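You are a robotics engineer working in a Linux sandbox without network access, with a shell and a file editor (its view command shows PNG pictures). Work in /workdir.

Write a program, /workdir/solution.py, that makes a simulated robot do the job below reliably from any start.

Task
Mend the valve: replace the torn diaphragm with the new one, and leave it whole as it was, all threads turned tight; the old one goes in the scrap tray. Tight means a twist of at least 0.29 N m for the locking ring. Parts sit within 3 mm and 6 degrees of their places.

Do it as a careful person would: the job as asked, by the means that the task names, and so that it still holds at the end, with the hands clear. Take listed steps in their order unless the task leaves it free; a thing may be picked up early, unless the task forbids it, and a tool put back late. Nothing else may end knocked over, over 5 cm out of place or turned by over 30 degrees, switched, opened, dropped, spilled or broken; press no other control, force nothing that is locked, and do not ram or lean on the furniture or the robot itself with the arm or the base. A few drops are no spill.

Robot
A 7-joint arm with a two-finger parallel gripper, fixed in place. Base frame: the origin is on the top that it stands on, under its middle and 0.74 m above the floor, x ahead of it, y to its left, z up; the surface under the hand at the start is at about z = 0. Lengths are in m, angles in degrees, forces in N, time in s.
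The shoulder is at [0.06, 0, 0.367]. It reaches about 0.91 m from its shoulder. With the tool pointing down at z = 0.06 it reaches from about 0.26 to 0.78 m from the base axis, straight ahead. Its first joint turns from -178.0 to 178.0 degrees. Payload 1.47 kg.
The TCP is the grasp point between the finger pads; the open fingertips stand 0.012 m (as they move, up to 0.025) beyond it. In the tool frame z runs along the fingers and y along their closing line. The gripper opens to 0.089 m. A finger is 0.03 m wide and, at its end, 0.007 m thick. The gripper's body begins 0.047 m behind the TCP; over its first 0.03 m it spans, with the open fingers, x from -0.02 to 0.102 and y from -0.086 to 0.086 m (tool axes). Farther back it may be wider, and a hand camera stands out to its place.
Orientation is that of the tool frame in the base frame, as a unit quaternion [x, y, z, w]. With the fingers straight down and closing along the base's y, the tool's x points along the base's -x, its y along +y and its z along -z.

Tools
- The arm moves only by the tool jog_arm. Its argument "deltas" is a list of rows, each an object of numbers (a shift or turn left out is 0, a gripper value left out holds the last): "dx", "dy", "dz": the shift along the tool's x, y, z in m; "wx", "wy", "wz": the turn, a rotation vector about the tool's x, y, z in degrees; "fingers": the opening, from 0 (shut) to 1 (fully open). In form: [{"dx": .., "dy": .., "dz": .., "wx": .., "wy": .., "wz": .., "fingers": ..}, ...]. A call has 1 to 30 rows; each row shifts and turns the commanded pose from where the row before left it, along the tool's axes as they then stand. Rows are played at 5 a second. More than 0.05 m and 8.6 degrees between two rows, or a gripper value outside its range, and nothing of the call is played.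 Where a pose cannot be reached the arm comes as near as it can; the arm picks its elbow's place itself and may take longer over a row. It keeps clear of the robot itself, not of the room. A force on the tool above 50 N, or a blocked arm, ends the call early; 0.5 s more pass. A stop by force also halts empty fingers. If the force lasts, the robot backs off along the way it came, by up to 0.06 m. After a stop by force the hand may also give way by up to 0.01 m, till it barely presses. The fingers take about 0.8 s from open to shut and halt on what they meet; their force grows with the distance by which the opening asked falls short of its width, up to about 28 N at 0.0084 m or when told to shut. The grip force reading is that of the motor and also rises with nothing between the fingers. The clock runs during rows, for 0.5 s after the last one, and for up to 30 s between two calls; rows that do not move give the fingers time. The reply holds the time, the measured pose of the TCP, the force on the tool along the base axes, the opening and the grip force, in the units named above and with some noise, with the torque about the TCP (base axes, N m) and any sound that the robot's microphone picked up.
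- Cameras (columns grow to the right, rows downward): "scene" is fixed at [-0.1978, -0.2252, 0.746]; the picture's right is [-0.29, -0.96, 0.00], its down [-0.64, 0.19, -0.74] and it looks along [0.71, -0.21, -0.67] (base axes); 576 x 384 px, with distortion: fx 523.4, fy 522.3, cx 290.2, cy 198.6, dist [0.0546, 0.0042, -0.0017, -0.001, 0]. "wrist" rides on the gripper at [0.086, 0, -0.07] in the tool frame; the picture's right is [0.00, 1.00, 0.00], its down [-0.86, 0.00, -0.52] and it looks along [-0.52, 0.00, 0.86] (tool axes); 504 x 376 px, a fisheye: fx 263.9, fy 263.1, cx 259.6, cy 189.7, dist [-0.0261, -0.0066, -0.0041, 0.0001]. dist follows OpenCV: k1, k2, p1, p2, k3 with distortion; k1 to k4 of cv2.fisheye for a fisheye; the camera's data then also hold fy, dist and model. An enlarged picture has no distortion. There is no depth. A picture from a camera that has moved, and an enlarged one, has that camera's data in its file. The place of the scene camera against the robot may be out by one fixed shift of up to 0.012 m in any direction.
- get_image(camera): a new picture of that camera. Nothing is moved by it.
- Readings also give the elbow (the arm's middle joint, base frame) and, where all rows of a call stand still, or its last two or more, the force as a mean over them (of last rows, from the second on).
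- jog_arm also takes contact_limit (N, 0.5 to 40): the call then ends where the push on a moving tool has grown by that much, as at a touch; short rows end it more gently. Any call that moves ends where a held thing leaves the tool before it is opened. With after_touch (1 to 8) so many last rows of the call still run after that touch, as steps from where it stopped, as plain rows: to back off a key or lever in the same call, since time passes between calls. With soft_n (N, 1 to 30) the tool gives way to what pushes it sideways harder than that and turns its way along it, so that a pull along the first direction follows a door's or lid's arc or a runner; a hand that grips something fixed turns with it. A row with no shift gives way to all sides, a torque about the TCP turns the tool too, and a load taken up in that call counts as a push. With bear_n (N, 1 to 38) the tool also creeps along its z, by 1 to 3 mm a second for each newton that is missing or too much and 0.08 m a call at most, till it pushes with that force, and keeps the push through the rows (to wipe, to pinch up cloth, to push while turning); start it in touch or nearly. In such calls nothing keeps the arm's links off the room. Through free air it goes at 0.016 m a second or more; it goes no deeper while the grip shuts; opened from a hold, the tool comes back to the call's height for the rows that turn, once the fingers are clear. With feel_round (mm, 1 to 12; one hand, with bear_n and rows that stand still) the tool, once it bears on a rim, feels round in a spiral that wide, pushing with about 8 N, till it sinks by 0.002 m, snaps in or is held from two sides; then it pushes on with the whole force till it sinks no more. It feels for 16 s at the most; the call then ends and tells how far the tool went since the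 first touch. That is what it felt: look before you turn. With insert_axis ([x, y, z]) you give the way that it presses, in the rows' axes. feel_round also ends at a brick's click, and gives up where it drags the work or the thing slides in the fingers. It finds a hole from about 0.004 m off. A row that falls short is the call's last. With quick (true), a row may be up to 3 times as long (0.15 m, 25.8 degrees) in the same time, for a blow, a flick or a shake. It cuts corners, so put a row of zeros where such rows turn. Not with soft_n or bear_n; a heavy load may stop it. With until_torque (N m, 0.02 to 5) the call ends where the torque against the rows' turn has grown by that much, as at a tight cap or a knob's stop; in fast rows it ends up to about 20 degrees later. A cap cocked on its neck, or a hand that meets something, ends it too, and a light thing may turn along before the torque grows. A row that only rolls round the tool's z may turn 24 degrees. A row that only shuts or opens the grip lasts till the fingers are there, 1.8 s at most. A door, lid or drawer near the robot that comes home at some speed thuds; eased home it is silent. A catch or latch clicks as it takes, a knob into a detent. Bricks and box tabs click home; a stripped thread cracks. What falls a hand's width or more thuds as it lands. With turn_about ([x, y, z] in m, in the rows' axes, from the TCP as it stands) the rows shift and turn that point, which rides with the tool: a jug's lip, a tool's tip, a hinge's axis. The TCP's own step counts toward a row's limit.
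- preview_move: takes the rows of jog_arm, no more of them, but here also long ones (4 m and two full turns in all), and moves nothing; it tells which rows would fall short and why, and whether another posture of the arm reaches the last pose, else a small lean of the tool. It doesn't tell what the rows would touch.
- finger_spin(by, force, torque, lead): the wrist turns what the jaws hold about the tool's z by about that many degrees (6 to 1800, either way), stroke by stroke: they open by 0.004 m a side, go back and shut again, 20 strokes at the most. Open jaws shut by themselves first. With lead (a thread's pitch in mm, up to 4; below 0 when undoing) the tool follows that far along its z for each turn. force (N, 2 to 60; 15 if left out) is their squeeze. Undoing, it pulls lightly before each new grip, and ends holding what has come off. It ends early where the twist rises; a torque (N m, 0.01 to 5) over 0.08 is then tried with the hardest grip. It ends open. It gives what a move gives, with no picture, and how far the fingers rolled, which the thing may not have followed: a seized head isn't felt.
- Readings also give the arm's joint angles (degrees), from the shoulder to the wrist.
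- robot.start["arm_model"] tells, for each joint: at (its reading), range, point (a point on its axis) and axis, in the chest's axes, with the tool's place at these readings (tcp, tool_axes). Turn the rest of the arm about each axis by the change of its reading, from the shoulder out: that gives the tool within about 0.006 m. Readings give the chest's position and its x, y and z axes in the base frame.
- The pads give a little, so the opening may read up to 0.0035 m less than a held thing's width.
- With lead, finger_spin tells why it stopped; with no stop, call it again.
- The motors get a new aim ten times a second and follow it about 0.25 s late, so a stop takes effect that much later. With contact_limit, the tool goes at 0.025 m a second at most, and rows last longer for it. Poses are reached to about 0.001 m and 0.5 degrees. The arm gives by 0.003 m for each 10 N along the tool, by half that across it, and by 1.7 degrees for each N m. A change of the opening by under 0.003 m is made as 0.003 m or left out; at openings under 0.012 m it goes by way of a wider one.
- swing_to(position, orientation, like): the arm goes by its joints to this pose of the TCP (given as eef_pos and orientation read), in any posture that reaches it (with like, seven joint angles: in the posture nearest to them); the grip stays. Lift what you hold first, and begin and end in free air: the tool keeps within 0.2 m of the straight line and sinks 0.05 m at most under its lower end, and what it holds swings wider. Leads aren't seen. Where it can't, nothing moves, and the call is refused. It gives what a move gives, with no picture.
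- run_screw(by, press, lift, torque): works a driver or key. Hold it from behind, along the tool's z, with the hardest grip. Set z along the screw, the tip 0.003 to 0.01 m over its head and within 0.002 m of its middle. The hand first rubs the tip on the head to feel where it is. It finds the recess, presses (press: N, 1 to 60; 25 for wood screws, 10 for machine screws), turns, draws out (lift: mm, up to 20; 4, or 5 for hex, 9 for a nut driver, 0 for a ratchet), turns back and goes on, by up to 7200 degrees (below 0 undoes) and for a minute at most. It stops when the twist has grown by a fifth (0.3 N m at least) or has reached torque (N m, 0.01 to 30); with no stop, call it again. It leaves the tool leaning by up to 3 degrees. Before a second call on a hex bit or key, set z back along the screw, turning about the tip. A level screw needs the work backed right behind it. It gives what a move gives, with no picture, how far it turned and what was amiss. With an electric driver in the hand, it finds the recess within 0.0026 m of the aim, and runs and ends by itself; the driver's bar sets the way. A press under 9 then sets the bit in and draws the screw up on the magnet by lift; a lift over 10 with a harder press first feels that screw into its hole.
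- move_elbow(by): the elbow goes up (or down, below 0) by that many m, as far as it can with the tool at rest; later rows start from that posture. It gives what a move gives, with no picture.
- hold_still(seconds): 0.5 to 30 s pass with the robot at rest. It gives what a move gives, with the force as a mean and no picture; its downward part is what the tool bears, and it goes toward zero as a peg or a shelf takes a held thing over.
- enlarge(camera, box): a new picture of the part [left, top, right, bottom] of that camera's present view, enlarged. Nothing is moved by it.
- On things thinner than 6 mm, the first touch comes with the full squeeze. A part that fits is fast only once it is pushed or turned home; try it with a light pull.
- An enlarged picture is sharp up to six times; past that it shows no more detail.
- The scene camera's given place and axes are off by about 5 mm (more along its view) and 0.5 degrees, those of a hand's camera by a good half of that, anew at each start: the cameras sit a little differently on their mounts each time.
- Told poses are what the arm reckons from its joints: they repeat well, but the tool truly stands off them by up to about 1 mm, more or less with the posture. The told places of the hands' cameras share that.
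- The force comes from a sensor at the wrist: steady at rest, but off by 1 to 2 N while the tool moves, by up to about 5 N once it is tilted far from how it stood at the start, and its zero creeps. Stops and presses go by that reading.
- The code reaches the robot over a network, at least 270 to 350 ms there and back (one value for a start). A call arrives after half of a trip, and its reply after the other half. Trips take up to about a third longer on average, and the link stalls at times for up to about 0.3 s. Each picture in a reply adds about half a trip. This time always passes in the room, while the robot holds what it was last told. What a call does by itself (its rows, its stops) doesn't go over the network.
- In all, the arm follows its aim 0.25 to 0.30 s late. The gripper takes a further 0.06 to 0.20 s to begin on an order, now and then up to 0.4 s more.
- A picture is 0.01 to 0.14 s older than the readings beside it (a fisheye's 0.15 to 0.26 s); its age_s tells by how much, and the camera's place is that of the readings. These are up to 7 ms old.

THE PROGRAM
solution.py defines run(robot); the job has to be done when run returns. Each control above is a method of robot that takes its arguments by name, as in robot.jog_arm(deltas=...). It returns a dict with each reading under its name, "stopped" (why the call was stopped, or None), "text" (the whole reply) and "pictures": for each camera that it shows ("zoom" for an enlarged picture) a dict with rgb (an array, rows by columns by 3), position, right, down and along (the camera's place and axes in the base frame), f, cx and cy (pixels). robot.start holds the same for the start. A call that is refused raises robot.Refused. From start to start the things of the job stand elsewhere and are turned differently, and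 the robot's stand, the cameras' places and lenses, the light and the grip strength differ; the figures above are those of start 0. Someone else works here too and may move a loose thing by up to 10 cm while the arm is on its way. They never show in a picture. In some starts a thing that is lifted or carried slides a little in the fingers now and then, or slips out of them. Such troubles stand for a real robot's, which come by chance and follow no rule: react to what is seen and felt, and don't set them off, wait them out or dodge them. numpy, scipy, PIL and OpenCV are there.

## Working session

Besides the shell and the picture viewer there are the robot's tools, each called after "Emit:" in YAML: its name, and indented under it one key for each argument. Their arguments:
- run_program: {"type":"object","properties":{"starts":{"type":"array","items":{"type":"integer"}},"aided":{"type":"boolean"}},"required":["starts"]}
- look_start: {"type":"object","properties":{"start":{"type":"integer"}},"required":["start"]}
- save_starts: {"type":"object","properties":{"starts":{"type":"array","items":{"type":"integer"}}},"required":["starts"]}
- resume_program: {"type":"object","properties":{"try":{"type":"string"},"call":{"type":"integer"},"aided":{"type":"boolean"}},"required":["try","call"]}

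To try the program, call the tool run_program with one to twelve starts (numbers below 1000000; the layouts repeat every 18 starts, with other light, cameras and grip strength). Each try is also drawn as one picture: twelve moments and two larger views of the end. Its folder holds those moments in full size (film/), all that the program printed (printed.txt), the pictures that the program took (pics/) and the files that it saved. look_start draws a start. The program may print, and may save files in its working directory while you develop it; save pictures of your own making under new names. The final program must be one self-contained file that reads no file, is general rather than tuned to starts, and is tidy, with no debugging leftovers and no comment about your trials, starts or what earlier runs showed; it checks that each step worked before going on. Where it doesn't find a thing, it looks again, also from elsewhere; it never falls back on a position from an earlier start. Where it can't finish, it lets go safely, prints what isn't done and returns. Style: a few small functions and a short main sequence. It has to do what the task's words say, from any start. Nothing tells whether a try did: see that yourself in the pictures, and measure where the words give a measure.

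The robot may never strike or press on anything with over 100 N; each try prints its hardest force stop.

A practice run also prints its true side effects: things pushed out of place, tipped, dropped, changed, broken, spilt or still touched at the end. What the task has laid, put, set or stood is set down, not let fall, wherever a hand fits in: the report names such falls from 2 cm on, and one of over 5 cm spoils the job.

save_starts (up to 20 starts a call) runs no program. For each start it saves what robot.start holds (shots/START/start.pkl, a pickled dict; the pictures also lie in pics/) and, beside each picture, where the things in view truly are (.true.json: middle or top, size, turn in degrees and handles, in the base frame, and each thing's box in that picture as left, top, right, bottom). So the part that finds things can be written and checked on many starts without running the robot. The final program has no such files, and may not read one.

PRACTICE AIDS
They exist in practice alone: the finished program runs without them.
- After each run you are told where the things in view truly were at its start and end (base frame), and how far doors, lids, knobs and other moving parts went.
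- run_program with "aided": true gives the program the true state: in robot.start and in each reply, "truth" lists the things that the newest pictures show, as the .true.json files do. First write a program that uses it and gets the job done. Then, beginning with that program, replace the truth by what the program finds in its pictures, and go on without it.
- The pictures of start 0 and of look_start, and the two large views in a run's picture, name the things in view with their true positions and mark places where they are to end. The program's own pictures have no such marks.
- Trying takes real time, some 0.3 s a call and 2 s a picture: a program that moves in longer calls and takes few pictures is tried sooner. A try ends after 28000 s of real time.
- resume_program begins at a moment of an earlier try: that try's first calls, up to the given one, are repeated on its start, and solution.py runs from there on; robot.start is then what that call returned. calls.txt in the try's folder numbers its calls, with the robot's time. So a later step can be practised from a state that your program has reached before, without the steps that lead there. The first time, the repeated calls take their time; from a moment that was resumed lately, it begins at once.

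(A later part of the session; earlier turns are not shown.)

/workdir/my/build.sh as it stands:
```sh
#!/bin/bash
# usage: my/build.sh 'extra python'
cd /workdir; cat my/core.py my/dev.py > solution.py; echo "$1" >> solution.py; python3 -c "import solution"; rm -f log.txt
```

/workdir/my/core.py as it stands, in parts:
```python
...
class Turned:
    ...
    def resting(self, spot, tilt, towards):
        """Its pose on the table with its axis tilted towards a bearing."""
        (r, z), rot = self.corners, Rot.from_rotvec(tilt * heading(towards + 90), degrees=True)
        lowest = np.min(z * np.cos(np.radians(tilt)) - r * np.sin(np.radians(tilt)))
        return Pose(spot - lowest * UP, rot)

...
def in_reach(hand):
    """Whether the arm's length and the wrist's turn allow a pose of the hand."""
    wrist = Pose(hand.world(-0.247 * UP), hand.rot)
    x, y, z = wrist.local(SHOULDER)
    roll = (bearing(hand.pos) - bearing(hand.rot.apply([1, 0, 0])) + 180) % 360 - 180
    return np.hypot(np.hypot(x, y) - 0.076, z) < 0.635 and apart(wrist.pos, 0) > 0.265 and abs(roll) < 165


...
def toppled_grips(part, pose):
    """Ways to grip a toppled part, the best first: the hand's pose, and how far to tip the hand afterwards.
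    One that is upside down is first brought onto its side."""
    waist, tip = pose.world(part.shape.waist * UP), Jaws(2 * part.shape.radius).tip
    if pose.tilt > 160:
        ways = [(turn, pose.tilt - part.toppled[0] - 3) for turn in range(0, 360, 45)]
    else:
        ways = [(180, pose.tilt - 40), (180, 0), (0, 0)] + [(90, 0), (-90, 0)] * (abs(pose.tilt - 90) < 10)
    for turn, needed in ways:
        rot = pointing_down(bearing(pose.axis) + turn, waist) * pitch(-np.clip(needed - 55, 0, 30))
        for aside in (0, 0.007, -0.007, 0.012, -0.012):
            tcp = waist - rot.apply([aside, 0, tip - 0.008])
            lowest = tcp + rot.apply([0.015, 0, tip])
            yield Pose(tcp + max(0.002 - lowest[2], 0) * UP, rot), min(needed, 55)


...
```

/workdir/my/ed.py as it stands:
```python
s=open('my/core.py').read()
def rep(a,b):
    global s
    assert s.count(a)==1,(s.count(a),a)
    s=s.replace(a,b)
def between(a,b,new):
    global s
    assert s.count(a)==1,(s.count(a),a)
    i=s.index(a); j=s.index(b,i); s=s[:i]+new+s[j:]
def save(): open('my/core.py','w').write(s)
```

```bash
cd /workdir; sed -n 760,1063p my/core.py; cat my/dev.py; cat my/sum.sh
```

```text
    """Carry a toppled part to a free spot, and there tip it back towards its foot."""
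    arm, pose, opening = bench.arm, bench.places.pop(part), 2 * part.shape.radius + 0.016
    grip, tipping = max(toppled_grips(part, pose),
                        key=lambda way: (in_reach(way[0]), min(bench.room(part, way[0], opening), 4 * MM)))
    spot = bench.free_spot(tipping=True)
    arm.fingers(opening)
    bench.travel(grip.pos * FLAT + 0.18 * UP, outwards(grip.pos))
    try:
        if bench.travel(grip.pos, grip.rot):
            raise Trouble(f'the fingers cannot get round the toppled {part.name}')
        arm.fingers(0)
        if arm.width < 0.003:
            raise Trouble(f'the fingers missed the toppled {part.name}')
        arm.rise_to(0.16)
        arm.move(rot=outwards(grip.pos))
        arm.lost_at = spot
        arm.move(spot + 0.16 * UP, outwards(spot))
        arm.move(spot + 0.08 * UP, outwards(spot) * pitch(tipping))
        arm.lower_to(0.015, step=3 * MM, force=4)
    finally:
        arm.fingers(opening)
        arm.rise_to(0.16)
        arm.move(rot=outwards(arm.aim.pos))


def crowding(bench, part):
    """Another part that sits on or round this one, or that stands too near for it to be stood up."""
    place = bench.places[part]
    for other, pose in bench.places.items():
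        gap = apart(pose.pos, part.shape.middle(place)) - other.shape.radius
        if other is not part and not bench.in_valve(other) and not bench.in_tray(pose) and pose.tilt < TOPPLED:
            if gap < 0 and covers(other, part) or gap < part.shape.radius + 0.015 and place.tilt > TOPPLED:
                return other


def uncover(bench, part):
    """Find a part if it is lost, clear other parts away from it, and stand it up if it is toppled."""
    for _ in range(6):
        if part not in bench.places:
            bench.search(part, bench.arm.lost_at)
        other, place = crowding(bench, part), bench.places[part]
        if other:
            if other.seat > part.seat and place.tilt < TOPPLED:
                bench.places[other] = Pose(place.pos + (other.seat - part.seat) * UP)
            park(bench, other)
            bench.search(part, place.pos)
        elif place.tilt > TOPPLED:
            stand_up(bench, part)
        else:
            return place
    raise Trouble(f'the {part.name} cannot be got at')


def reach_round(bench, part):
    """Bring the open fingers round a part, following it if it has been moved."""
    arm = bench.arm
    for _ in range(5):
        expected = uncover(bench, part)
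        tcp = grip_point(part, expected.pos)
        clear = (part.shape.height - part.tips + 0.012 + 0.025 * (part is RING and bench.in_valve(part))) * UP
        if abs(arm.width - part.opening) > 0.003:
            arm.fingers(part.opening)
        blocked = bench.travel(tcp + clear, bench.roomiest_turn(part, tcp))
        pose = None if blocked else bench.inspect(part, expected, side=5 * MM)
        if pose is None:
            bench.search(part, expected.pos)
            continue
        tcp = grip_point(part, pose.pos + (bench.valve - pose.pos) * FLAT / 2 * bench.in_valve(part))
        arm.settle(tcp + clear)
        touched = arm.lower_to(tcp[2], step=4 * MM)
        if not touched and bench.inspect(part, pose) and apart(bench.places[part].pos, pose.pos) < 1.5 * MM:
            arm.settle(tcp)
            return
        arm.rise_to(tcp[2] + clear[2])
    raise Trouble(f'the fingers cannot get round the {part.name}')


def take(bench, part):
    """Get a part into the hand, from the table or out of the valve."""
    arm = bench.arm
    if arm.held is part:
        return
    reach_round(bench, part)
    arm.fingers(0)
    if abs(arm.width - part.width) > 0.003:
        raise Trouble(f'the fingers missed the {part.name}')
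    seen = arm.tool.inv() * bench.places[part]
    bench.in_hand = Pose(seen.pos * [1, 0, 1], pitch(np.degrees(np.arctan2(seen.axis[0], seen.axis[2]))))
    if part is RING and bench.in_valve(part):
        unscrew(bench)
    arm.held = part
    del bench.places[part]


def look_at_load(bench):
    """See how the held part sits in the fingers, for it may have slid."""
    arm, part = bench.arm, bench.arm.held
    guess = arm.tool * bench.in_hand
    shape = Squeezed(part.shape, arm.width / STEM) if part in (NEW, TORN) else part.shape
    view = arm.zoom(part.shape.middle(guess), part.shape.radius + 0.016)
    pose, share = locate(view, shape, guess, 0.4 * MM, 4 * MM, 3, [(Jaws(arm.width), arm.tool)])
    if share > 0.4:
        bench.in_hand = arm.tool.inv() * pose


def is_seated(bench, part):
    """Whether a picture shows the part level in its place in the valve."""
    home = Pose(bench.valve + part.seat * UP)
    pose = bench.inspect(part, home, side=MM, rise=3 * MM, tilt=4)
    if not pose or apart(pose.pos, home.pos) > 2.5 * MM or pose.tilt > 4:
        return False
    if abs(pose.pos - home.pos)[2] > 1.7 * MM + 0.08 * part.shape.vagueness:
        return False
    bench.places[part] = Pose(pose.pos * FLAT + home.pos[2] * UP)
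    return True


def let_go(bench):
    """Open the fingers and draw them up off the part."""
    arm, part = bench.arm, bench.arm.held
    bench.places[part] = Pose((arm.tool * bench.in_hand).pos)
    arm.fingers(part.opening)
    arm.rise_to(arm.aim.pos[2] + part.shape.height - part.tips + 0.015)


def set_down(bench, foot):
    """Lower the load till it stands at that point, let go, and see that it stays there."""
    arm, part = bench.arm, bench.arm.held
    rot = pointing_down(bench.yaw, foot)
    tcp = foot - rot.apply(bench.in_hand.pos)
    if not bench.travel(tcp + 0.008 * UP, rot):
        arm.lower_to(tcp[2] - 0.006, step=1.5 * MM)
    if arm.tool.pos[2] > tcp[2] + 0.006:
        bench.shunned.append(foot)
        raise Trouble(f'something is in the way of the {part.name}')
    let_go(bench)
    if not bench.inspect(part, Pose(foot)):
        bench.search(part, foot)


def insert(bench, part):
    """Lower the held part into its place in the valve; the ring goes as far as its thread."""
    arm = bench.arm
    rot = pointing_down(bench.yaw, bench.valve)
    top = max(top[2] for top, _ in bench.obstacles())
    bench.travel(bench.valve * FLAT + (top + 0.01) * UP - rot.apply(bench.in_hand.pos), rot)
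    look_at_load(bench)
    axis = np.mean([bench.places[guide].pos if guide else bench.valve for guide in GUIDES[part]], 0)
    rot, lean = arm.aim.rot, np.cross((arm.tool * bench.in_hand).axis, UP)
    if np.linalg.norm(lean) > np.radians(2):
        rot = Rot.from_rotvec(lean) * rot
    tcp = axis * FLAT + bench.valve[2] * UP - (rot * arm.aim.rot.inv() * arm.tool.rot).apply(bench.in_hand.pos)
    arm.move(tcp * FLAT + arm.aim.pos[2] * UP, rot)
    home = tcp[2] + part.seat + THREAD * (part is RING)
    if not arm.lower_to(tcp[2] + part.mouth + 0.003, step=5 * MM):
        arm.settle(tcp + (part.mouth + 0.002) * UP)
        arm.lower_to(home - 0.003, step=1.5 * MM)
    if arm.tool.pos[2] > home + 1.2 * MM:
        arm.jog([{}] * 15, bear_n=5, soft_n=1)
    if arm.tool.pos[2] > home + 2 * MM:
        arm.jog([{}] * 15, bear_n=5, feel_round=3)
    if arm.tool.pos[2] > home + 2 * MM:
        raise Trouble(f'the {part.name} does not go home')


# ---------------------------------------------------------------- the thread

STROKE = (-35, 85)      # the hand's turns between which it works the ring
LEAD = PITCH * (STROKE[1] - STROKE[0]) / 360


def regrip_ring(bench, turn, height):
    """Open the fingers, turn the hand, and take the ring afresh."""
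    arm = bench.arm
    arm.fingers(RING.opening)
    arm.move(rot=pointing_down(bench.yaw + turn, bench.valve), turn=8)
    arm.settle(bench.valve * FLAT + height * UP, within=0.6 * MM)
    arm.fingers(0)


def unscrew(bench):
    """Turn the ring back, stroke by stroke, till a light pull lifts it."""
    arm = bench.arm
    height = arm.tool.pos[2]
    free = grip_point(RING, bench.valve + (RING.seat + THREAD) * UP)[2]
    for _ in range(14):
        regrip_ring(bench, STROKE[0], height)
        height = min(height + LEAD, free + LEAD)
        arm.move(arm.aim.pos * FLAT + height * UP, pointing_down(bench.yaw + STROKE[1], bench.valve))
        if height > free - LEAD:
            if not arm.move(arm.aim.pos + 0.005 * UP, step=MM, contact_limit=4):
                return
            arm.move(arm.aim.pos * FLAT + height * UP)
    raise Trouble('the locking ring does not come off')


def screw_down(bench):
    """Turn the ring back till its thread drops in, then on till the twist shows it tight."""
    arm = bench.arm
    end = grip_point(RING, bench.valve + RING.seat * UP)[2]
    height, arm.held = end + THREAD, None
    bench.places[RING] = Pose(bench.valve + (RING.seat + THREAD) * UP)
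    arm.jog([{'wz': -STROKE[1] / 10}] * 10, bear_n=3)
    for _ in range(14):
        regrip_ring(bench, STROKE[1], height)
        height = max(height - LEAD, end - LEAD)
        if arm.move(arm.aim.pos * FLAT + height * UP, pointing_down(bench.yaw + STROKE[0], bench.valve),
                    turn=4 if height < end + LEAD else 8, until_torque=0.3):
            break
    twists = [0.0]
    for _ in range(12):
        arm.move(rot=arm.aim.rot * Rot.from_euler('z', 1.5, degrees=True))
        twists.append(arm.reply['torque'][2])
        if min(twists[-2:]) > TIGHT:
            return
    raise Trouble('the locking ring does not get tight')


# ---------------------------------------------------------------- the job

def park(bench, part):
    """Stand a part on the table; the outer ones go farther off, so that the others needn't pass over them."""
    take(bench, part)
    set_down(bench, bench.free_spot(0.24 if part in (RING, BONNET) else 0))
    if bench.in_valve(part):
        raise Trouble(f'the {part.name} is still in the valve')


def scrap(bench, part):
    """Lay a part in the scrap tray."""
    arm = bench.arm
    take(bench, part)

    def target():
        spots = bench.tray.world(grid(1, 0.25).reshape(-1, 3) * [0.012, 0.025, 0])
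        return min(spots, key=lambda spot: apart(spot, bench.tray.pos) + 5 * max(apart(spot, 0), 0.745))
    over = target() + 0.13 * UP
    bench.travel(over, pointing_down(bench.yaw, over))
    bench.tray = find_tray(arm.picture(), over) or bench.tray
    set_down(bench, target())
    arm.rise_to(over[2])
    bench.tray = find_tray(arm.picture(), over) or bench.tray
    if not bench.in_tray(bench.places[part]) or bench.places[part].tilt > TOPPLED:
        raise Trouble(f'the {part.name} is not in the tray')


def fit(bench, part):
    """Put a part into the valve, and see that it sits right."""
    take(bench, part)
    insert(bench, part)
    if part is RING:
        screw_down(bench)
        bench.arm.fingers(RING.opening)
        bench.arm.rise_to(bench.valve[2] + 0.09)
        bench.arm.move(rot=pointing_down(bench.yaw, bench.valve))
    else:
        let_go(bench)
    if not is_seated(bench, part):
        raise Trouble(f'the {part.name} does not sit right')


def back_off(bench):
    """Draw the hand up out of the work, with its load if it has one."""
    arm = bench.arm
    if not arm.held and arm.reply['grip_force'] > 3:
        arm.fingers(min(arm.width + 0.016, 0.089))
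    arm.rise_to(0.15)


def persist(bench, step, part, tries=4):
    """Do a step; back off and try again where it fails."""
    for _ in range(tries - 1):
        try:
            return step(bench, part)
        except Trouble as trouble:
            print(f'Trying again, as {trouble}.')
            back_off(bench)
    step(bench, part)


def leave(bench):
    """Put down what the hand holds, and take it clear."""
    back_off(bench)
    if bench.arm.held:
        set_down(bench, bench.free_spot())
    bench.arm.rise_to(0.22)


def run(robot):
    bench = Bench(robot)
    steps = [(park, RING), (park, BONNET), (park, SPRING), (park, PLATE), (scrap, TORN),
             (fit, NEW), (fit, PLATE), (fit, SPRING), (fit, BONNET), (fit, RING)]
    try:
        survey(bench)
        while steps:
            persist(bench, *steps[0])
            steps.pop(0)
        print('The valve is mended.')
    except (Trouble, robot.Refused) as trouble:
        print(f'Stopped, as {trouble}. Not done:', ', '.join(f'{step.__name__} the {part.name}' for step, part in steps))
    try:
        leave(bench)
    except (Trouble, robot.Refused) as trouble:
        print(f'The hand may not be clear, as {trouble}.')


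# ======== development wrapper (not part of the final program)
import pickle, traceback, sys
_T={}; _N=[0]; _LOG=open('log.txt','w'); _REC=[]; _B=[None]
def _log(*a): print(*a,file=_LOG,flush=True)
def _f(v): return '['+' '.join(f'{x*1000:.1f}' for x in v)+']'
def _foot(t):
    c=np.array(t['centre']); h={'locking ring':.024,'valve bonnet':.041,'valve spring':.014,'support plate':.014}.get(t['name'],.022); return c-[0,0,h/2]
DROP={}; TOPPLE=0; STOP_AFTER=None; _RNG=[None]; _DONE=set()
def _inject(k):
    b=_B[0]; h=b.arm.held if b else None; rows=k['deltas']
    if not h or len(k)>1 or len(rows)<4 or np.hypot(rows[0].get('dx',0),rows[0].get('dy',0))<0.012: return k
    if _RNG[0] is None: _RNG[0]=np.random.default_rng(int(abs(b.valve[0])*1e7)+int(abs(b.arm.mount[0])*1e8))
    key=(h.name,_STEP[0])
    if key in _DONE: return k
    _DONE.add(key)
    if _RNG[0].random()>DROP.get(h.name.split()[-1],0): return k
    rg=_RNG[0]; n=len(rows); i=int(rg.integers(n//2,n-1) if _STEP[0]!='fit' else rg.integers(0,max(1,n//2))); rows=[dict(r) for r in rows[:i+2]]
    if rg.random()<TOPPLE:
        a=float(rg.choice([-8,8])); m=int(rg.integers(4,7)); ax='wy'
        rows=rows[:i+1]+[{'dz':-0.02}]+[{ax:a}]*m+[{},{'fingers':min(1,(h.width+0.02)/0.089)},{},{}]+[{ax:-a}]*m+[{'fingers':0}]
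    else: rows[i]['fingers']=min(1,(h.width+0.012)/0.089); rows.append({'fingers':0})
    _log('INJECT',h.name,'row',i,'of',len(k['deltas'])); return dict(deltas=rows)
_STEP=[None]
class _Proxy:
    def __init__(s,r): s.r=r; s.start=r.start; s.Refused=r.Refused; s.note(r.start); s.t=0
    def note(s,r):
        for t in r.get('truth') or []:
            if 'centre' not in t: continue
            o=_T.get(t['name']); _T[t['name']]=t
            b=_B[0]; held=b.arm.held if b else None
            if o and not (held and held.name==t['name']) and t['name']!='locking ring' and (np.abs(np.array(o['centre'])-t['centre']).max()>0.0025 or abs(o['tilt']-t['tilt'])>2):
                _log(f"      MOVED {t['name']} {_f(_foot(o))}->{_f(_foot(t))} tilt {t['tilt']}")
    def __getattr__(s,n):
        def f(**k):
            k0=k
            if n=='jog_arm': k=_inject(k)
            r=getattr(s.r,n)(**k); _N[0]+=1
            if k is not k0: r=dict(r,stopped='the held thing left the tool')
            if 'eef_pos' in r:
                s.t=r['time']
                ex=[l for l in r['text'].split('\n') if l.split(':')[0] not in ('taken','time','eef_pos','orientation','force','mean force','torque','gripper_width','grip_force','joint angles','elbow','chest position','chest axes',"joints allow a turn about the tool's z of") and 'changed by as much' not in l and 'torque grew' not in l and 'of its own' not in l]
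                o=' '.join(f'{a}={b}' for a,b in k.items() if a not in('deltas','position','orientation','like'))
                _log(f"   #{_N[0]} t{s.t} {sys._getframe(1).f_code.co_name if n!='jog_arm' else len(k['deltas'])} {o} p{_f(r['eef_pos'])} w{r['gripper_width']*1000:.1f} F{r['force']} M{r['torque'][2]} {'STOP' if r['stopped'] else ''}",('NOTE '+' | '.join(ex)[:200]) if ex else '')
            s.note(r); return r
        return f
_locate=locate
def locate(view,shape,guess,side,rise,tilt,others=()):
    pose,share=_locate(view,shape,guess,side,rise,tilt,others); k=dict(side=side,rise=rise,tilt=tilt,others=others)
    name=next((p.name for p in (TORN,NEW,PLATE,SPRING,BONNET,RING) if p.shape is getattr(shape,'shape',shape)),'body' if shape is BODY else 'whole')
    t=_T.get(name); fr=sys._getframe(1); who=[]
    while fr and len(who)<2:
        if fr.f_code.co_name not in('spot','inspect','<genexpr>','<listcomp>'): who.append(fr.f_code.co_name)
        fr=fr.f_back
    _log(f"  SEE #{_N[0]} {name} {'<'.join(who)} share {share:.2f} at {_f(pose.pos)} tilt {pose.tilt:.1f} dguess {_f(pose.pos-guess.pos)}",f"err {_f(pose.world(getattr(shape,'shape',shape).height/2*UP)-t['centre'])} ttilt {t['tilt']}" if t else '')
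    _REC.append(dict(n=_N[0],name=name,who=who,cam={a:b for a,b in view.picture.items() if a!='rgb'},eye=view.eye,axes=view.axes,guess=(guess.pos,guess.rot.as_quat()),pose=(pose.pos,pose.rot.as_quat()),share=share,truth=t,squeeze=getattr(shape,'scale',[1,1])[1],
        k={a:b for a,b in k.items() if a!='others'},others=[(s.opening if isinstance(s,Jaws) else next((p.name for p in (TORN,NEW,PLATE,SPRING,BONNET,RING) if p.shape is s),'body'),q.pos,q.rot.as_quat()) for s,q in k.get('others',())]))
    return pose,share
_persist=persist
def persist(bench,step,part,**k):
    _STEP[0]=step.__name__
    if STOP_AFTER==(step.__name__,part.name): raise Trouble('dev stop')
    _log('STEP',step.__name__,part.name,'call',_N[0]); return _persist(bench,step,part,**k)
_init=Bench.__init__
def _binit(s,r): _init(s,r); _B[0]=s
Bench.__init__=_binit
_cal=calibrate
def calibrate(b): _cal(b); _log('MOUNT',_f(b.arm.mount[:3]),np.degrees(b.arm.mount[3:]).round(2),'valve',_f(b.valve),'yaw',b.yaw)
_search=Bench.search
def _bsearch(b,part,around):
    _log('SEARCH',part.name,_N[0])
    try: _search(b,part,around)
    finally:
        t=_T.get(part.name); p=b.places.get(part)
        _log('FOUND' if p else 'NOTFOUND',part.name,_N[0],(f'{_f(p.pos)} tilt {p.tilt:.0f} bearing {bearing(p.axis):.0f} err '+_f(p.world(part.shape.height/2*UP)-t['centre'])) if p else '','true',t['centre'],t['tilt'])
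Bench.search=_bsearch
_rec=Bench.recognise
def _brec(b,part,spot):
    p=_rec(b,part,spot); t=_T.get(part.name)
    _log('  RECOG',part.name,_N[0],_f(spot),'true' if apart(spot,np.array(t['centre']))<0.035 else 'false',(f'-> tilt {p.tilt:.0f} err '+_f(part.shape.middle(p)-t['centre'])) if p else 'none'); return p
Bench.recognise=_brec
_so=stands_out
def stands_out(*a): x=_so(*a); _log(f'     stands {x:.2f}'); return x
_su=stand_up
def stand_up(b,part): _log('STANDUP',part.name,_N[0]); _su(b,part)
_tinit=Trouble.__init__
def _ti(s,m): _tinit(s,m); _log('TROUBLE',_N[0],m)
Trouble.__init__=_ti
_run=run
def run(robot):
    try: _run(_Proxy(robot))
    finally: pickle.dump(_REC,open('rec.pkl','wb')); _log('END',_N[0])
#!/bin/bash
for d in "$@"; do echo "== $d"; grep -E "TROUBLE|INJECT|FOUND|STANDUP|END|${X:-NOTHING}" $d/log.txt | cut -c1-${W:-150} | head -${N:-40}; tail -2 $d/printed.txt | cut -c1-150; done
```

```bash
cd /workdir; python3 - <<'E'
exec(open('my/ed.py').read())
rep("ways = [(180, pose.tilt - 40), (180, 0), (0, 0)] + [(90, 0), (-90, 0)] * (abs(pose.tilt - 90) < 10)",
"""turns = (180, 0, 90, -90) if abs(pose.tilt - 90) < 10 else (180, 0)
        ways = [(180, pose.tilt - 40)] + [(turn, 0) for turn in turns]""")
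save()
E
cd my; python3 - <<'E'
import core as c, numpy as np
for part in (c.PLATE,c.SPRING,c.NEW,c.BONNET,c.RING):
    for t in part.toppled:
        p=part.shape.resting(np.array([.5,.1,0]),t,30.)
        g=list(c.toppled_grips(part,p)); print(part.name,t,len(g),g[0][0].pos.round(3),round(g[0][0].tilt),g[0][1],c.in_reach(g[0][0]))
E
cd ..; N=25 my/sum.sh runs/027_start13[2345]; my/build.sh "DROP={'spring':0.7,'plate':0.7,'diaphragm':0.3,'bonnet':0.15,'ring':0.1}; TOPPLE=0.6"
```

```text
support plate 133 15 [0.508 0.105 0.031] 150 55 True
support plate 180 40 [0.5   0.1   0.029] 180 44.0 True
valve spring 90 25 [0.506 0.104 0.029] 180 50.0 True
new diaphragm 131 15 [0.509 0.105 0.031] 150 55 True
valve bonnet 110 15 [0.505 0.103 0.039] 165 55 True
locking ring 90 25 [0.51  0.106 0.042] 180 50.0 True
locking ring 180 40 [0.494 0.097 0.028] 150 55 True
== runs/027_start132
INJECT support plate row 6 of 9
TROUBLE 171 the support plate slipped out of the fingers
FOUND support plate 180 [480.8 -415.3 0.6] tilt 0 bearing 79 err [-1.2 -0.3 0.6] true [0.482, -0.415, 0.007] 0
INJECT new diaphragm row 0 of 6
TROUBLE 259 the new diaphragm slipped out of the fingers
FOUND new diaphragm 269 [441.4 -386.0 0.1] tilt 0 bearing 99 err [0.4 -1.0 0.1] true [0.441, -0.385, 0.011] 0
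FOUND support plate 320 [557.7 -530.5 0.8] tilt 0 bearing 128 err [-1.3 -0.5 0.8] true [0.559, -0.53, 0.007] 0
INJECT support plate row 3 of 11
TROUBLE 342 the support plate slipped out of the fingers
FOUND support plate 351 [521.7 -414.2 0.7] tilt 0 bearing 139 err [-1.3 -0.2 0.7] true [0.523, -0.414, 0.007] 0
INJECT valve spring row 1 of 8
TROUBLE 416 the valve spring slipped out of the fingers
FOUND valve spring 426 [300.9 -380.4 0.1] tilt 0 bearing -163 err [-0.1 -0.4 0.1] true [0.301, -0.38, 0.007] 0
END 622
Trying again, as the valve spring slipped out of the fingers.
The valve is mended.
== runs/027_start133
INJECT valve bonnet row 5 of 7
TROUBLE 113 the valve bonnet slipped out of the fingers
FOUND valve bonnet 122 [295.8 -301.5 -0.1] tilt 0 bearing 144 err [1.7 -1.5 -0.6] true [0.294, -0.3, 0.021] 0
INJECT valve spring row 3 of 5
TROUBLE 179 the valve spring slipped out of the fingers
FOUND valve spring 188 [327.2 -282.8 0.5] tilt 0 bearing -146 err [-82.8 -85.8 -103.5] true [0.41, -0.197, 0.111] 0
INJECT support plate row 3 of 6
TROUBLE 237 the support plate slipped out of the fingers
FOUND support plate 250 [311.7 -239.0 0.4] tilt 0 bearing 178 err [1.6 -2.0 0.4] true [0.31, -0.237, 0.007] 0
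INJECT torn diaphragm row 5 of 9
TROUBLE 302 the torn diaphragm slipped out of the fingers
FOUND torn diaphragm 311 [548.9 -268.8 1.0] tilt 0 bearing 148 err [1.9 -0.8 1.0] true [0.547, -0.268, 0.011] 0
INJECT support plate row 0 of 6
TROUBLE 408 the support plate slipped out of the fingers
FOUND support plate 417 [288.0 -199.2 0.3] tilt 0 bearing 146 err [27.0 27.8 0.3] true [0.261, -0.227, 0.007] 0
END 624
Trying again, as the support plate slipped out of the fingers.
The valve is mended.
== runs/027_start134
INJECT valve bonnet row 3 of 7
TROUBLE 142 the valve bonnet slipped out of the fingers
TROUBLE 254 the valve bonnet cannot be found
NOTFOUND valve bonnet 254  true [0.121, -0.04, 0.018] 109
TROUBLE 343 the valve bonnet cannot be found
NOTFOUND valve bonnet 343  true [0.121, -0.04, 0.018] 109
TROUBLE 430 the valve bonnet cannot be found
NOTFOUND valve bonnet 430  true [0.121, -0.04, 0.018] 109
END 430
Trying again, as the valve bonnet cannot be found.
Stopped, as the valve bonnet cannot be found. Not done: park the valve bonnet, park the valve spring, park the support plate, scrap the torn diaphragm
== runs/027_start135
INJECT valve bonnet row 5 of 8
TROUBLE 128 the valve bonnet slipped out of the fingers
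FOUND valve bonnet 145 [499.5 -346.0 -0.4] tilt 0 bearing 102 err [0.5 0.1 -0.9] true [0.499, -0.346, 0.021] 0
INJECT valve spring row 2 of 5
TROUBLE 203 the valve spring slipped out of the fingers
FOUND valve spring 216 [400.0 -321.0 0.1] tilt 0 bearing -39 err [0.0 0.0 0.1] true [0.4, -0.321, 0.007] 180
END 565
Trying again, as the valve spring slipped out of the fingers.
The valve is mended.
```

Emit:
run_program:
  starts: [129,130,131,136]
  aided: true

```text
start 129: the program ran to its end; ended at 1508 s after 739 calls; force stops 0; side effects: none; picture: runs/028_start129/film.png
truly, at the start (base frame, m): new diaphragm middle [0.319, -0.234, 0.011], turned -110.0 degrees; valve bonnet middle [0.375, -0.163, 0.093], turned -45.0 degrees; locking ring middle [0.375, -0.163, 0.074], turned -45.0 degrees; valve scrap top [0.487, -0.381, 0.004], turned -160.0 degrees; leaflet middle [0.529, -0.051, 0.133], turned -39.0 degrees; scrap tray middle [0.487, -0.381, 0.012], turned -160.0 degrees
truly, at the end (base frame, m): new diaphragm middle [0.319, -0.234, 0.011], turned -110.0 degrees; support plate middle [0.483, -0.527, 0.011], turned -153.0 degrees; valve spring middle [0.39, -0.493, 0.007], turned -70.0 degrees; valve bonnet middle [0.224, -0.269, 0.021], turned -51.0 degrees; locking ring middle [0.345, -0.404, 0.012], turned 110.0 degrees; torn diaphragm middle [0.374, -0.162, 0.077], turned -45.0 degrees; valve scrap top [0.488, -0.381, 0.004], turned -159.0 degrees; scrap tray middle [0.488, -0.381, 0.012], turned -159.0 degrees
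Trying again, as the valve bonnet slipped out of the fingers.
Trying again, as the valve spring slipped out of the fingers.
Trying again, as the support plate slipped out of the fingers.
Trying again, as the support plate cannot be got at.
Trying again, as the support plate cannot be got at.
Stopped, as the support plate cannot be got at. Not done: park the support plate, scrap the torn diaphragm, fit the new diaphragm, fit the support plate, fit the valve spring, fit the valve bonnet, fit the locking ring

start 130: the program ran to its end; ended at 1470 s after 863 calls; force stops 0; side effects: none; picture: runs/028_start130/film.png
truly, at the start (base frame, m): new diaphragm middle [0.499, -0.553, 0.011], turned -130.0 degrees; valve bonnet middle [0.481, -0.269, 0.093], turned -45.0 degrees; locking ring middle [0.481, -0.269, 0.074], turned -45.0 degrees; valve scrap top [0.693, -0.41, 0.004], turned -45.0 degrees; clay plant pot middle [0.347, 0.304, 0.07], turned -115.0 degrees; leaflet middle [0.703, -0.122, 0.133], turned -47.0 degrees
truly, at the end (base frame, m): new diaphragm middle [0.499, -0.553, 0.011], turned -130.0 degrees; support plate middle [0.318, -0.393, 0.011], turned -17.0 degrees; valve spring middle [0.39, -0.359, 0.007], turned -25.0 degrees; valve bonnet middle [0.435, -0.465, 0.021], turned -45.0 degrees; locking ring middle [0.255, -0.312, 0.012], turned 112.0 degrees; torn diaphragm middle [0.481, -0.268, 0.077], turned -44.0 degrees; valve scrap top [0.693, -0.41, 0.004], turned -45.0 degrees; scrap tray middle [0.693, -0.41, 0.012], turned -45.0 degrees
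Trying again, as the valve spring slipped out of the fingers.
Trying again, as the support plate slipped out of the fingers.
Trying again, as the support plate cannot be got at.
Trying again, as the support plate cannot be got at.
Stopped, as the support plate cannot be got at. Not done: park the support plate, scrap the torn diaphragm, fit the new diaphragm, fit the support plate, fit the valve spring, fit the valve bonnet, fit the locking ring

start 131: the program ran to its end; ended at 1058 s after 788 calls; force stops 0; side effects: none; picture: runs/028_start131/film.png
truly, at the start (base frame, m): new diaphragm middle [0.54, -0.448, 0.011], turned -155.0 degrees; valve bonnet middle [0.481, -0.269, 0.093], turned -45.0 degrees; locking ring middle [0.481, -0.269, 0.074], turned -45.0 degrees; valve scrap top [0.693, -0.41, 0.004], turned -45.0 degrees
truly, at the end (base frame, m): new diaphragm middle [0.535, -0.394, 0.011], turned 147.0 degrees; support plate middle [0.331, -0.299, 0.007], turned 148.0 degrees; valve spring middle [0.392, -0.358, 0.007], turned -45.0 degrees; valve bonnet middle [0.241, -0.271, 0.021], turned -45.0 degrees; locking ring middle [0.421, -0.493, 0.012], turned 111.0 degrees; torn diaphragm middle [0.67, -0.397, 0.015], turned -47.0 degrees; valve scrap top [0.693, -0.41, 0.004], turned -45.0 degrees; leaflet middle [0.688, -0.086, 0.133], turned -50.0 degrees; scrap tray middle [0.693, -0.41, 0.012], turned -45.0 degrees
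Trying again, as the support plate slipped out of the fingers.
Trying again, as the new diaphragm slipped out of the fingers.
Trying again, as the new diaphragm cannot be found.
Trying again, as the new diaphragm cannot be found.
Stopped, as the new diaphragm cannot be found. Not done: fit the new diaphragm, fit the support plate, fit the valve spring, fit the valve bonnet, fit the locking ring

start 136: the program ran to its end; ended at 1138 s after 685 calls; force stops 0; side effects: valve old was dropped, not set down; picture: runs/028_start136/film.png
truly, at the start (base frame, m): new diaphragm middle [0.415, -0.479, 0.011], turned 57.0 degrees; valve bonnet middle [0.339, -0.269, 0.093], turned -45.0 degrees; locking ring middle [0.339, -0.269, 0.074], turned -45.0 degrees; valve scrap top [0.551, -0.41, 0.004], turned -45.0 degrees; leaflet middle [0.533, -0.099, 0.133], turned -44.0 degrees
truly, at the end (base frame, m): valve bonnet middle [0.339, -0.268, 0.093], turned -45.0 degrees; locking ring middle [0.339, -0.269, 0.074], turned -84.0 degrees; torn diaphragm middle [0.553, -0.408, 0.015], turned -41.0 degrees; valve scrap top [0.552, -0.41, 0.004], turned -45.0 degrees; leaflet middle [0.533, -0.099, 0.133], turned -44.0 degrees; scrap tray middle [0.552, -0.41, 0.012], turned -45.0 degrees
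Trying again, as the valve spring slipped out of the fingers.
Trying again, as the support plate slipped out of the fingers.
Trying again, as the torn diaphragm slipped out of the fingers.
Trying again, as the support plate slipped out of the fingers.
Trying again, as the valve spring slipped out of the fingers.
The valve is mended.
```

```bash
cd /workdir; N=40 W=170 my/sum.sh runs/028_start129 runs/028_start130 runs/028_start131
```

```text
== runs/028_start129
INJECT valve bonnet row 5 of 7
TROUBLE 128 the valve bonnet slipped out of the fingers
FOUND valve bonnet 138 [250.6 -263.6 -0.4] tilt 0 bearing -45 err [-0.3 0.3 -0.9] true [0.251, -0.264, 0.021] 0
INJECT valve spring row 9 of 12
TROUBLE 186 the valve spring slipped out of the fingers
FOUND valve spring 203 [420.8 -424.4 11.7] tilt 87 bearing -123 err [3.0 -1.2 0.0] true [0.414, -0.429, 0.012] 90
STANDUP valve spring 203
FOUND valve spring 227 [398.6 -580.1 -0.1] tilt 0 bearing -130 err [-0.4 -0.1 -0.1] true [0.399, -0.58, 0.007] 180
INJECT support plate row 9 of 14
TROUBLE 293 the support plate slipped out of the fingers
FOUND support plate 307 [406.2 -424.3 14.4] tilt 179 bearing -2 err [-0.7 -0.3 0.4] true [0.407, -0.424, 0.007] 180
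STANDUP support plate 307
FOUND support plate 337 [478.5 -525.1 16.3] tilt 136 bearing -44 err [-1.0 0.5 0.3] true [0.483, -0.529, 0.011] 135
STANDUP support plate 337
FOUND support plate 360 [479.0 -522.8 16.3] tilt 136 bearing -47 err [-0.6 -0.4 0.3] true [0.483, -0.526, 0.011] 135
STANDUP support plate 360
FOUND support plate 384 [478.3 -522.5 16.3] tilt 135 bearing -47 err [-1.3 -0.1 0.3] true [0.483, -0.526, 0.011] 135
STANDUP support plate 384
FOUND support plate 408 [478.3 -523.1 16.4] tilt 136 bearing -47 err [-1.3 0.3 0.4] true [0.483, -0.527, 0.011] 135
STANDUP support plate 408
FOUND support plate 432 [479.2 -522.2 16.3] tilt 136 bearing -47 err [-0.4 0.2 0.3] true [0.483, -0.526, 0.011] 135
STANDUP support plate 432
TROUBLE 447 the support plate cannot be got at
FOUND support plate 456 [477.3 -523.0 16.6] tilt 135 bearing -46 err [-1.3 -0.5 0.6] true [0.482, -0.526, 0.011] 135
STANDUP support plate 456
FOUND support plate 479 [478.8 -523.2 16.6] tilt 136 bearing -47 err [-0.8 0.3 0.6] true [0.483, -0.527, 0.011] 135
STANDUP support plate 479
FOUND support plate 502 [479.1 -523.1 16.7] tilt 136 bearing -46 err [-0.5 0.3 0.7] true [0.483, -0.527, 0.011] 135
STANDUP support plate 502
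FOUND support plate 526 [478.1 -522.4 16.4] tilt 136 bearing -47 err [-0.6 -0.0 0.4] true [0.482, -0.526, 0.011] 135
STANDUP support plate 526
FOUND support plate 550 [479.2 -522.5 16.5] tilt 136 bearing -48 err [-1.5 -0.2 0.5] true [0.484, -0.526, 0.011] 135
STANDUP support plate 550
FOUND support plate 573 [478.5 -523.0 16.5] tilt 136 bearing -47 err [-1.1 0.4 0.5] true [0.483, -0.527, 0.011] 135
STANDUP support plate 573
TROUBLE 587 the support plate cannot be got at
FOUND support plate 596 [478.8 -523.0 16.4] tilt 136 bearing -48 err [-0.9 0.4 0.4] true [0.483, -0.527, 0.011] 135
STANDUP support plate 596
FOUND support plate 620 [479.1 -522.6 16.6] tilt 136 bearing -47 err [-0.6 -0.2 0.6] true [0.483, -0.526, 0.011] 135
STANDUP support plate 620
Trying again, as the support plate cannot be got at.
Stopped, as the support plate cannot be got at. Not done: park the support plate, scrap the torn diaphragm, fit the new diaphragm, fit the support pla
== runs/028_start130
INJECT valve spring row 2 of 5
TROUBLE 198 the valve spring slipped out of the fingers
FOUND valve spring 220 [360.8 -446.1 -0.1] tilt 0 bearing 7 err [-1.2 -0.1 -0.1] true [0.362, -0.446, 0.007] 0
INJECT support plate row 5 of 7
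TROUBLE 276 the support plate slipped out of the fingers
FOUND support plate 298 [319.5 -388.7 14.0] tilt 175 bearing 102 err [-160.7 -120.1 -103.0] true [0.48, -0.268, 0.11] 1
STANDUP support plate 298
FOUND support plate 330 [319.3 -396.4 16.1] tilt 134 bearing -46 err [-0.2 0.0 0.2] true [0.323, -0.4, 0.011] 134
STANDUP support plate 330
FOUND support plate 358 [314.0 -387.4 16.8] tilt 134 bearing -51 err [-0.9 0.7 0.9] true [0.318, -0.392, 0.011] 134
STANDUP support plate 358
FOUND support plate 394 [314.0 -388.8 17.0] tilt 134 bearing -50 err [-0.8 -0.7 1.1] true [0.318, -0.392, 0.011] 134
STANDUP support plate 394
FOUND support plate 430 [313.7 -387.9 16.7] tilt 134 bearing -51 err [-1.2 0.2 0.8] true [0.318, -0.392, 0.011] 134
STANDUP support plate 430
FOUND support plate 466 [315.6 -388.0 16.3] tilt 134 bearing -51 err [-0.3 0.1 0.4] true [0.319, -0.392, 0.011] 134
STANDUP support plate 466
TROUBLE 481 the support plate cannot be got at
FOUND support plate 502 [314.9 -388.2 16.1] tilt 134 bearing -51 err [0.0 -0.1 0.2] true [0.318, -0.392, 0.011] 134
STANDUP support plate 502
FOUND support plate 534 [314.4 -388.6 16.0] tilt 134 bearing -51 err [-0.4 -0.5 0.1] true [0.318, -0.392, 0.011] 134
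STANDUP support plate 534
FOUND support plate 558 [314.8 -387.2 16.2] tilt 134 bearing -51 err [-1.0 -0.1 0.3] true [0.319, -0.391, 0.011] 134
STANDUP support plate 558
FOUND support plate 589 [314.6 -388.9 16.4] tilt 134 bearing -50 err [-0.2 0.3 0.5] true [0.318, -0.393, 0.011] 134
STANDUP support plate 589
FOUND support plate 625 [314.7 -387.5 16.8] tilt 134 bearing -51 err [-0.2 0.6 0.9] true [0.318, -0.392, 0.011] 134
STANDUP support plate 625
FOUND support plate 661 [314.2 -389.1 16.6] tilt 134 bearing -51 err [-0.7 0.0 0.8] true [0.318, -0.393, 0.011] 134
STANDUP support plate 661
TROUBLE 676 the support plate cannot be got at
FOUND support plate 697 [313.4 -387.8 16.8] tilt 134 bearing -51 err [-1.4 0.3 0.9] true [0.318, -0.392, 0.011] 134
STANDUP support plate 697
FOUND support plate 729 [315.3 -387.3 16.2] tilt 134 bearing -51 err [-0.5 0.8 0.3] true [0.319, -0.392, 0.011] 134
STANDUP support plate 729
FOUND support plate 761 [314.1 -389.1 16.5] tilt 134 bearing -51 err [-0.7 -0.0 0.7] true [0.318, -0.393, 0.011] 134
STANDUP support plate 761
FOUND support plate 789 [313.6 -388.4 16.7] tilt 134 bearing -51 err [-1.3 -0.3 0.8] true [0.318, -0.392, 0.011] 134
STANDUP support plate 789
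FOUND support plate 821 [314.1 -388.4 16.3] tilt 134 bearing -51 err [-0.7 -0.4 0.4] true [0.318, -0.392, 0.011] 134
Trying again, as the support plate cannot be got at.
Stopped, as the support plate cannot be got at. Not done: park the support plate, scrap the torn diaphragm, fit the new diaphragm, fit the support pla
== runs/028_start131
INJECT support plate row 3 of 6
TROUBLE 181 the support plate slipped out of the fingers
FOUND support plate 191 [363.4 -267.9 14.6] tilt 180 bearing -6 err [-0.5 0.1 0.6] true [0.364, -0.268, 0.007] 180
STANDUP support plate 191
FOUND support plate 215 [354.9 -439.6 16.2] tilt 134 bearing -60 err [0.4 0.0 0.4] true [0.357, -0.444, 0.011] 134
STANDUP support plate 215
FOUND support plate 239 [354.1 -446.1 0.3] tilt 0 bearing -122 err [0.1 -0.1 0.3] true [0.354, -0.446, 0.007] 0
INJECT new diaphragm row 0 of 7
TROUBLE 311 the new diaphragm slipped out of the fingers
TROUBLE 524 the new diaphragm cannot be found
NOTFOUND new diaphragm 524  true [0.535, -0.394, 0.011] 132
TROUBLE 673 the new diaphragm cannot be found
NOTFOUND new diaphragm 673  true [0.535, -0.394, 0.011] 132
TROUBLE 788 the new diaphragm cannot be found
NOTFOUND new diaphragm 788  true [0.535, -0.394, 0.011] 132
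END 788
Trying again, as the new diaphragm cannot be found.
Stopped, as the new diaphragm cannot be found. Not done: fit the new diaphragm, fit the support plate, fit the valve spring, fit the valve bonnet, fit
```

```bash
cd /workdir; awk '/STANDUP support plate 337/{f=1} f{print} /FOUND support plate 360/{exit}' runs/028_start129/log.txt | grep -v -E "SEE|stands" | cut -c1-190; echo; awk '/STANDUP support plate 215/{f=1} f{print} /FOUND support plate 239/{exit}' runs/028_start131/log.txt | grep -v -E "SEE|stands" | cut -c1-190
```

```text
STANDUP support plate 337
   #338 t615.9 1  p[453.5 -504.9 339.7] w54.8 F[-0.1, 0.8, 0.1] M0.01  
   #339 t619.3 12  p[457.5 -500.7 339.2] w54.8 F[-0.2, -0.2, -0.2] M0.01  
   #340 t625.9 15 contact_limit=5 p[478.3 -524.8 199.8] w54.8 F[-0.1, -0.2, 0.2] M0.01  
   #341 t627.6 2 contact_limit=5 p[479.1 -524.7 180.4] w54.8 F[0.1, 0.8, 0.2] M0.01  
   #342 t628.7 1  p[479.1 -524.7 180.6] w54.8 F[-0.7, -0.1, -0.3] M0.01  
   #343 t635.6 15 contact_limit=5 p[478.4 -525.8 31.6] w54.8 F[0.1, 0.2, -0.2] M0.01  
   #344 t637.4 1  p[478.3 -525.9 31.9] w37.6 F[-0.2, 0.2, -0.2] M0.01  
   #345 t639.8 7  p[478.8 -524.7 160.2] w37.6 F[-0.1, 0.1, 0.3] M0.02  
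      MOVED support plate [483.0 -529.0 4.0]->[483.0 -528.0 132.0] tilt 136
   #346 t641.1 1  p[479.1 -524.7 159.8] w37.6 F[0.0, 0.3, 0.1] M0.01  
   #347 t642.1 1  p[479.4 -521.5 159.8] w37.6 F[0.1, 0.5, 0.3] M0.01  
      MOVED support plate [483.0 -528.0 132.0]->[483.0 -525.0 132.0] tilt 136
   #348 t643.8 3  p[479.2 -522.3 80.1] w37.6 F[-0.7, 0.1, -0.4] M0.01  
      MOVED support plate [483.0 -525.0 132.0]->[483.0 -526.0 52.0] tilt 136
   #349 t648.4 22 contact_limit=4 p[479.7 -523.0 31.9] w37.6 F[0.2, -0.3, 0.3] M0.01 STOP 
      MOVED support plate [483.0 -526.0 52.0]->[483.0 -527.0 4.0] tilt 136
   #350 t649.8 1  p[479.7 -523.0 31.8] w54.3 F[-0.3, 0.0, 0.1] M0.01  
   #351 t652.1 7  p[479.2 -521.3 159.2] w54.3 F[-0.5, 0.5, 0.1] M0.01  
SEARCH support plate 351
   #352 t654.8 9  p[478.6 -520.1 338.5] w54.3 F[0.0, 0.5, -0.4] M0.01  
   #353 t658.1 12  p[459.2 -498.7 340.0] w54.3 F[0.2, -0.1, 0.8] M0.01  
   #354 t659.5 zoom seconds=0.5 p[459.4 -498.6 339.9] w54.3 F[0.1, 0.4, 0.3] M0.0  
   #356 t661.7 zoom seconds=0.5 p[459.4 -498.6 339.9] w54.3 F[0.0, 0.4, 0.2] M0.0  
  RECOG support plate 357 [481.4 -520.8 0.0] true -> tilt 136 err [-0.9 -0.3 0.5]
   #358 t663.9 1  p[455.6 -501.8 340.0] w54.3 F[-0.5, 0.6, -0.3] M0.01  
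   #359 t665.3 zoom seconds=0.5 p[455.4 -501.9 340.0] w54.3 F[-0.6, 0.4, -0.2] M0.0  
  RECOG support plate 360 [482.1 -526.3 0.0] true -> tilt 136 err [-0.6 -0.4 0.3]
FOUND support plate 360 [479.0 -522.8 16.3] tilt 136 bearing -47 err [-0.6 -0.4 0.3] true [0.483, -0.526, 0.011] 135

STANDUP support plate 215
   #216 t386.9 1  p[421.5 -481.9 340.5] w55.2 F[-0.2, 0.3, 0.0] M0.0  
   #217 t390.1 12  p[359.1 -447.0 340.0] w55.2 F[0.0, 0.2, -0.1] M0.01  
   #218 t397.3 14 contact_limit=5 p[358.8 -448.0 201.3] w55.2 F[-0.2, 0.1, 0.0] M0.01  
   #219 t399.1 2 contact_limit=5 p[358.8 -447.6 180.5] w55.2 F[-0.1, -0.1, -0.4] M0.01  
   #220 t400.9 4  p[358.5 -447.9 180.9] w55.2 F[-1.3, 1.1, 0.5] M-0.03  
   #221 t407.7 15 contact_limit=5 p[359.7 -449.1 31.6] w55.2 F[-1.4, 1.2, 0.5] M-0.05  
   #222 t409.9 1  p[359.2 -449.0 31.7] w38.9 F[-1.5, 0.9, 0.8] M-0.06  
   #223 t412.1 7  p[359.6 -448.5 161.3] w38.9 F[-1.3, 0.7, 0.7] M-0.06  
      MOVED support plate [356.0 -444.0 4.0]->[357.0 -444.0 134.0] tilt 134
   #224 t413.9 4  p[359.6 -448.8 161.3] w38.9 F[-0.4, 0.1, -0.2] M0.0  
      MOVED support plate [357.0 -444.0 134.0]->[363.0 -453.0 134.0] tilt 104
   #225 t414.9 1  p[344.8 -434.0 160.5] w38.9 F[0.0, 0.1, -0.1] M0.0  
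      MOVED support plate [363.0 -453.0 134.0]->[348.0 -439.0 133.0] tilt 104
   #226 t417.3 7  p[345.4 -434.9 81.4] w38.9 F[0.8, -1.3, -1.3] M0.06  
      MOVED support plate [348.0 -439.0 133.0]->[358.0 -450.0 67.0] tilt 49
   #227 t422.3 23 contact_limit=4 p[346.2 -434.9 26.4] w38.9 F[0.1, -1.1, -0.3] M0.08 STOP 
      MOVED support plate [358.0 -450.0 67.0]->[358.0 -450.0 12.0] tilt 49
   #228 t423.8 1  p[346.4 -434.9 26.4] w54.9 F[1.1, -1.2, -1.4] M0.02  
      MOVED support plate [358.0 -450.0 12.0]->[354.0 -446.0 0.0] tilt 0
   #229 t426.0 7  p[346.1 -433.5 159.5] w54.9 F[0.8, -1.2, -1.5] M0.04  
   #230 t428.2 7  p[345.6 -435.2 159.8] w54.9 F[-0.2, 0.0, -0.1] M0.01  
SEARCH support plate 230
   #231 t430.9 9  p[345.4 -433.8 339.3] w54.9 F[-0.1, 0.2, -0.5] M0.0  
   #232 t434.1 12  p[345.0 -432.7 339.6] w54.9 F[-0.3, 0.3, 0.0] M0.01  
   #233 t435.4 zoom seconds=0.5 p[345.0 -432.7 339.4] w54.9 F[-0.1, 0.3, -0.1] M0.0  
   #235 t437.4 zoom seconds=0.5 p[345.0 -432.7 339.4] w54.9 F[-0.1, 0.3, -0.2] M0.0  
  RECOG support plate 236 [355.8 -445.5 0.0] true -> tilt 0 err [0.4 0.1 0.3]
   #237 t440.2 4  p[400.7 -510.0 339.7] w54.9 F[-0.2, 0.0, 0.0] M0.0  
   #238 t441.5 zoom seconds=0.5 p[400.6 -509.6 339.9] w54.9 F[-0.2, 0.1, -0.3] M0.01  
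  RECOG support plate 239 [354.4 -445.9 0.0] true -> tilt 0 err [0.1 -0.1 0.3]
FOUND support plate 239 [354.1 -446.1 0.3] tilt 0 bearing -122 err [0.1 -0.1 0.3] true [0.354, -0.446, 0.007] 0
```

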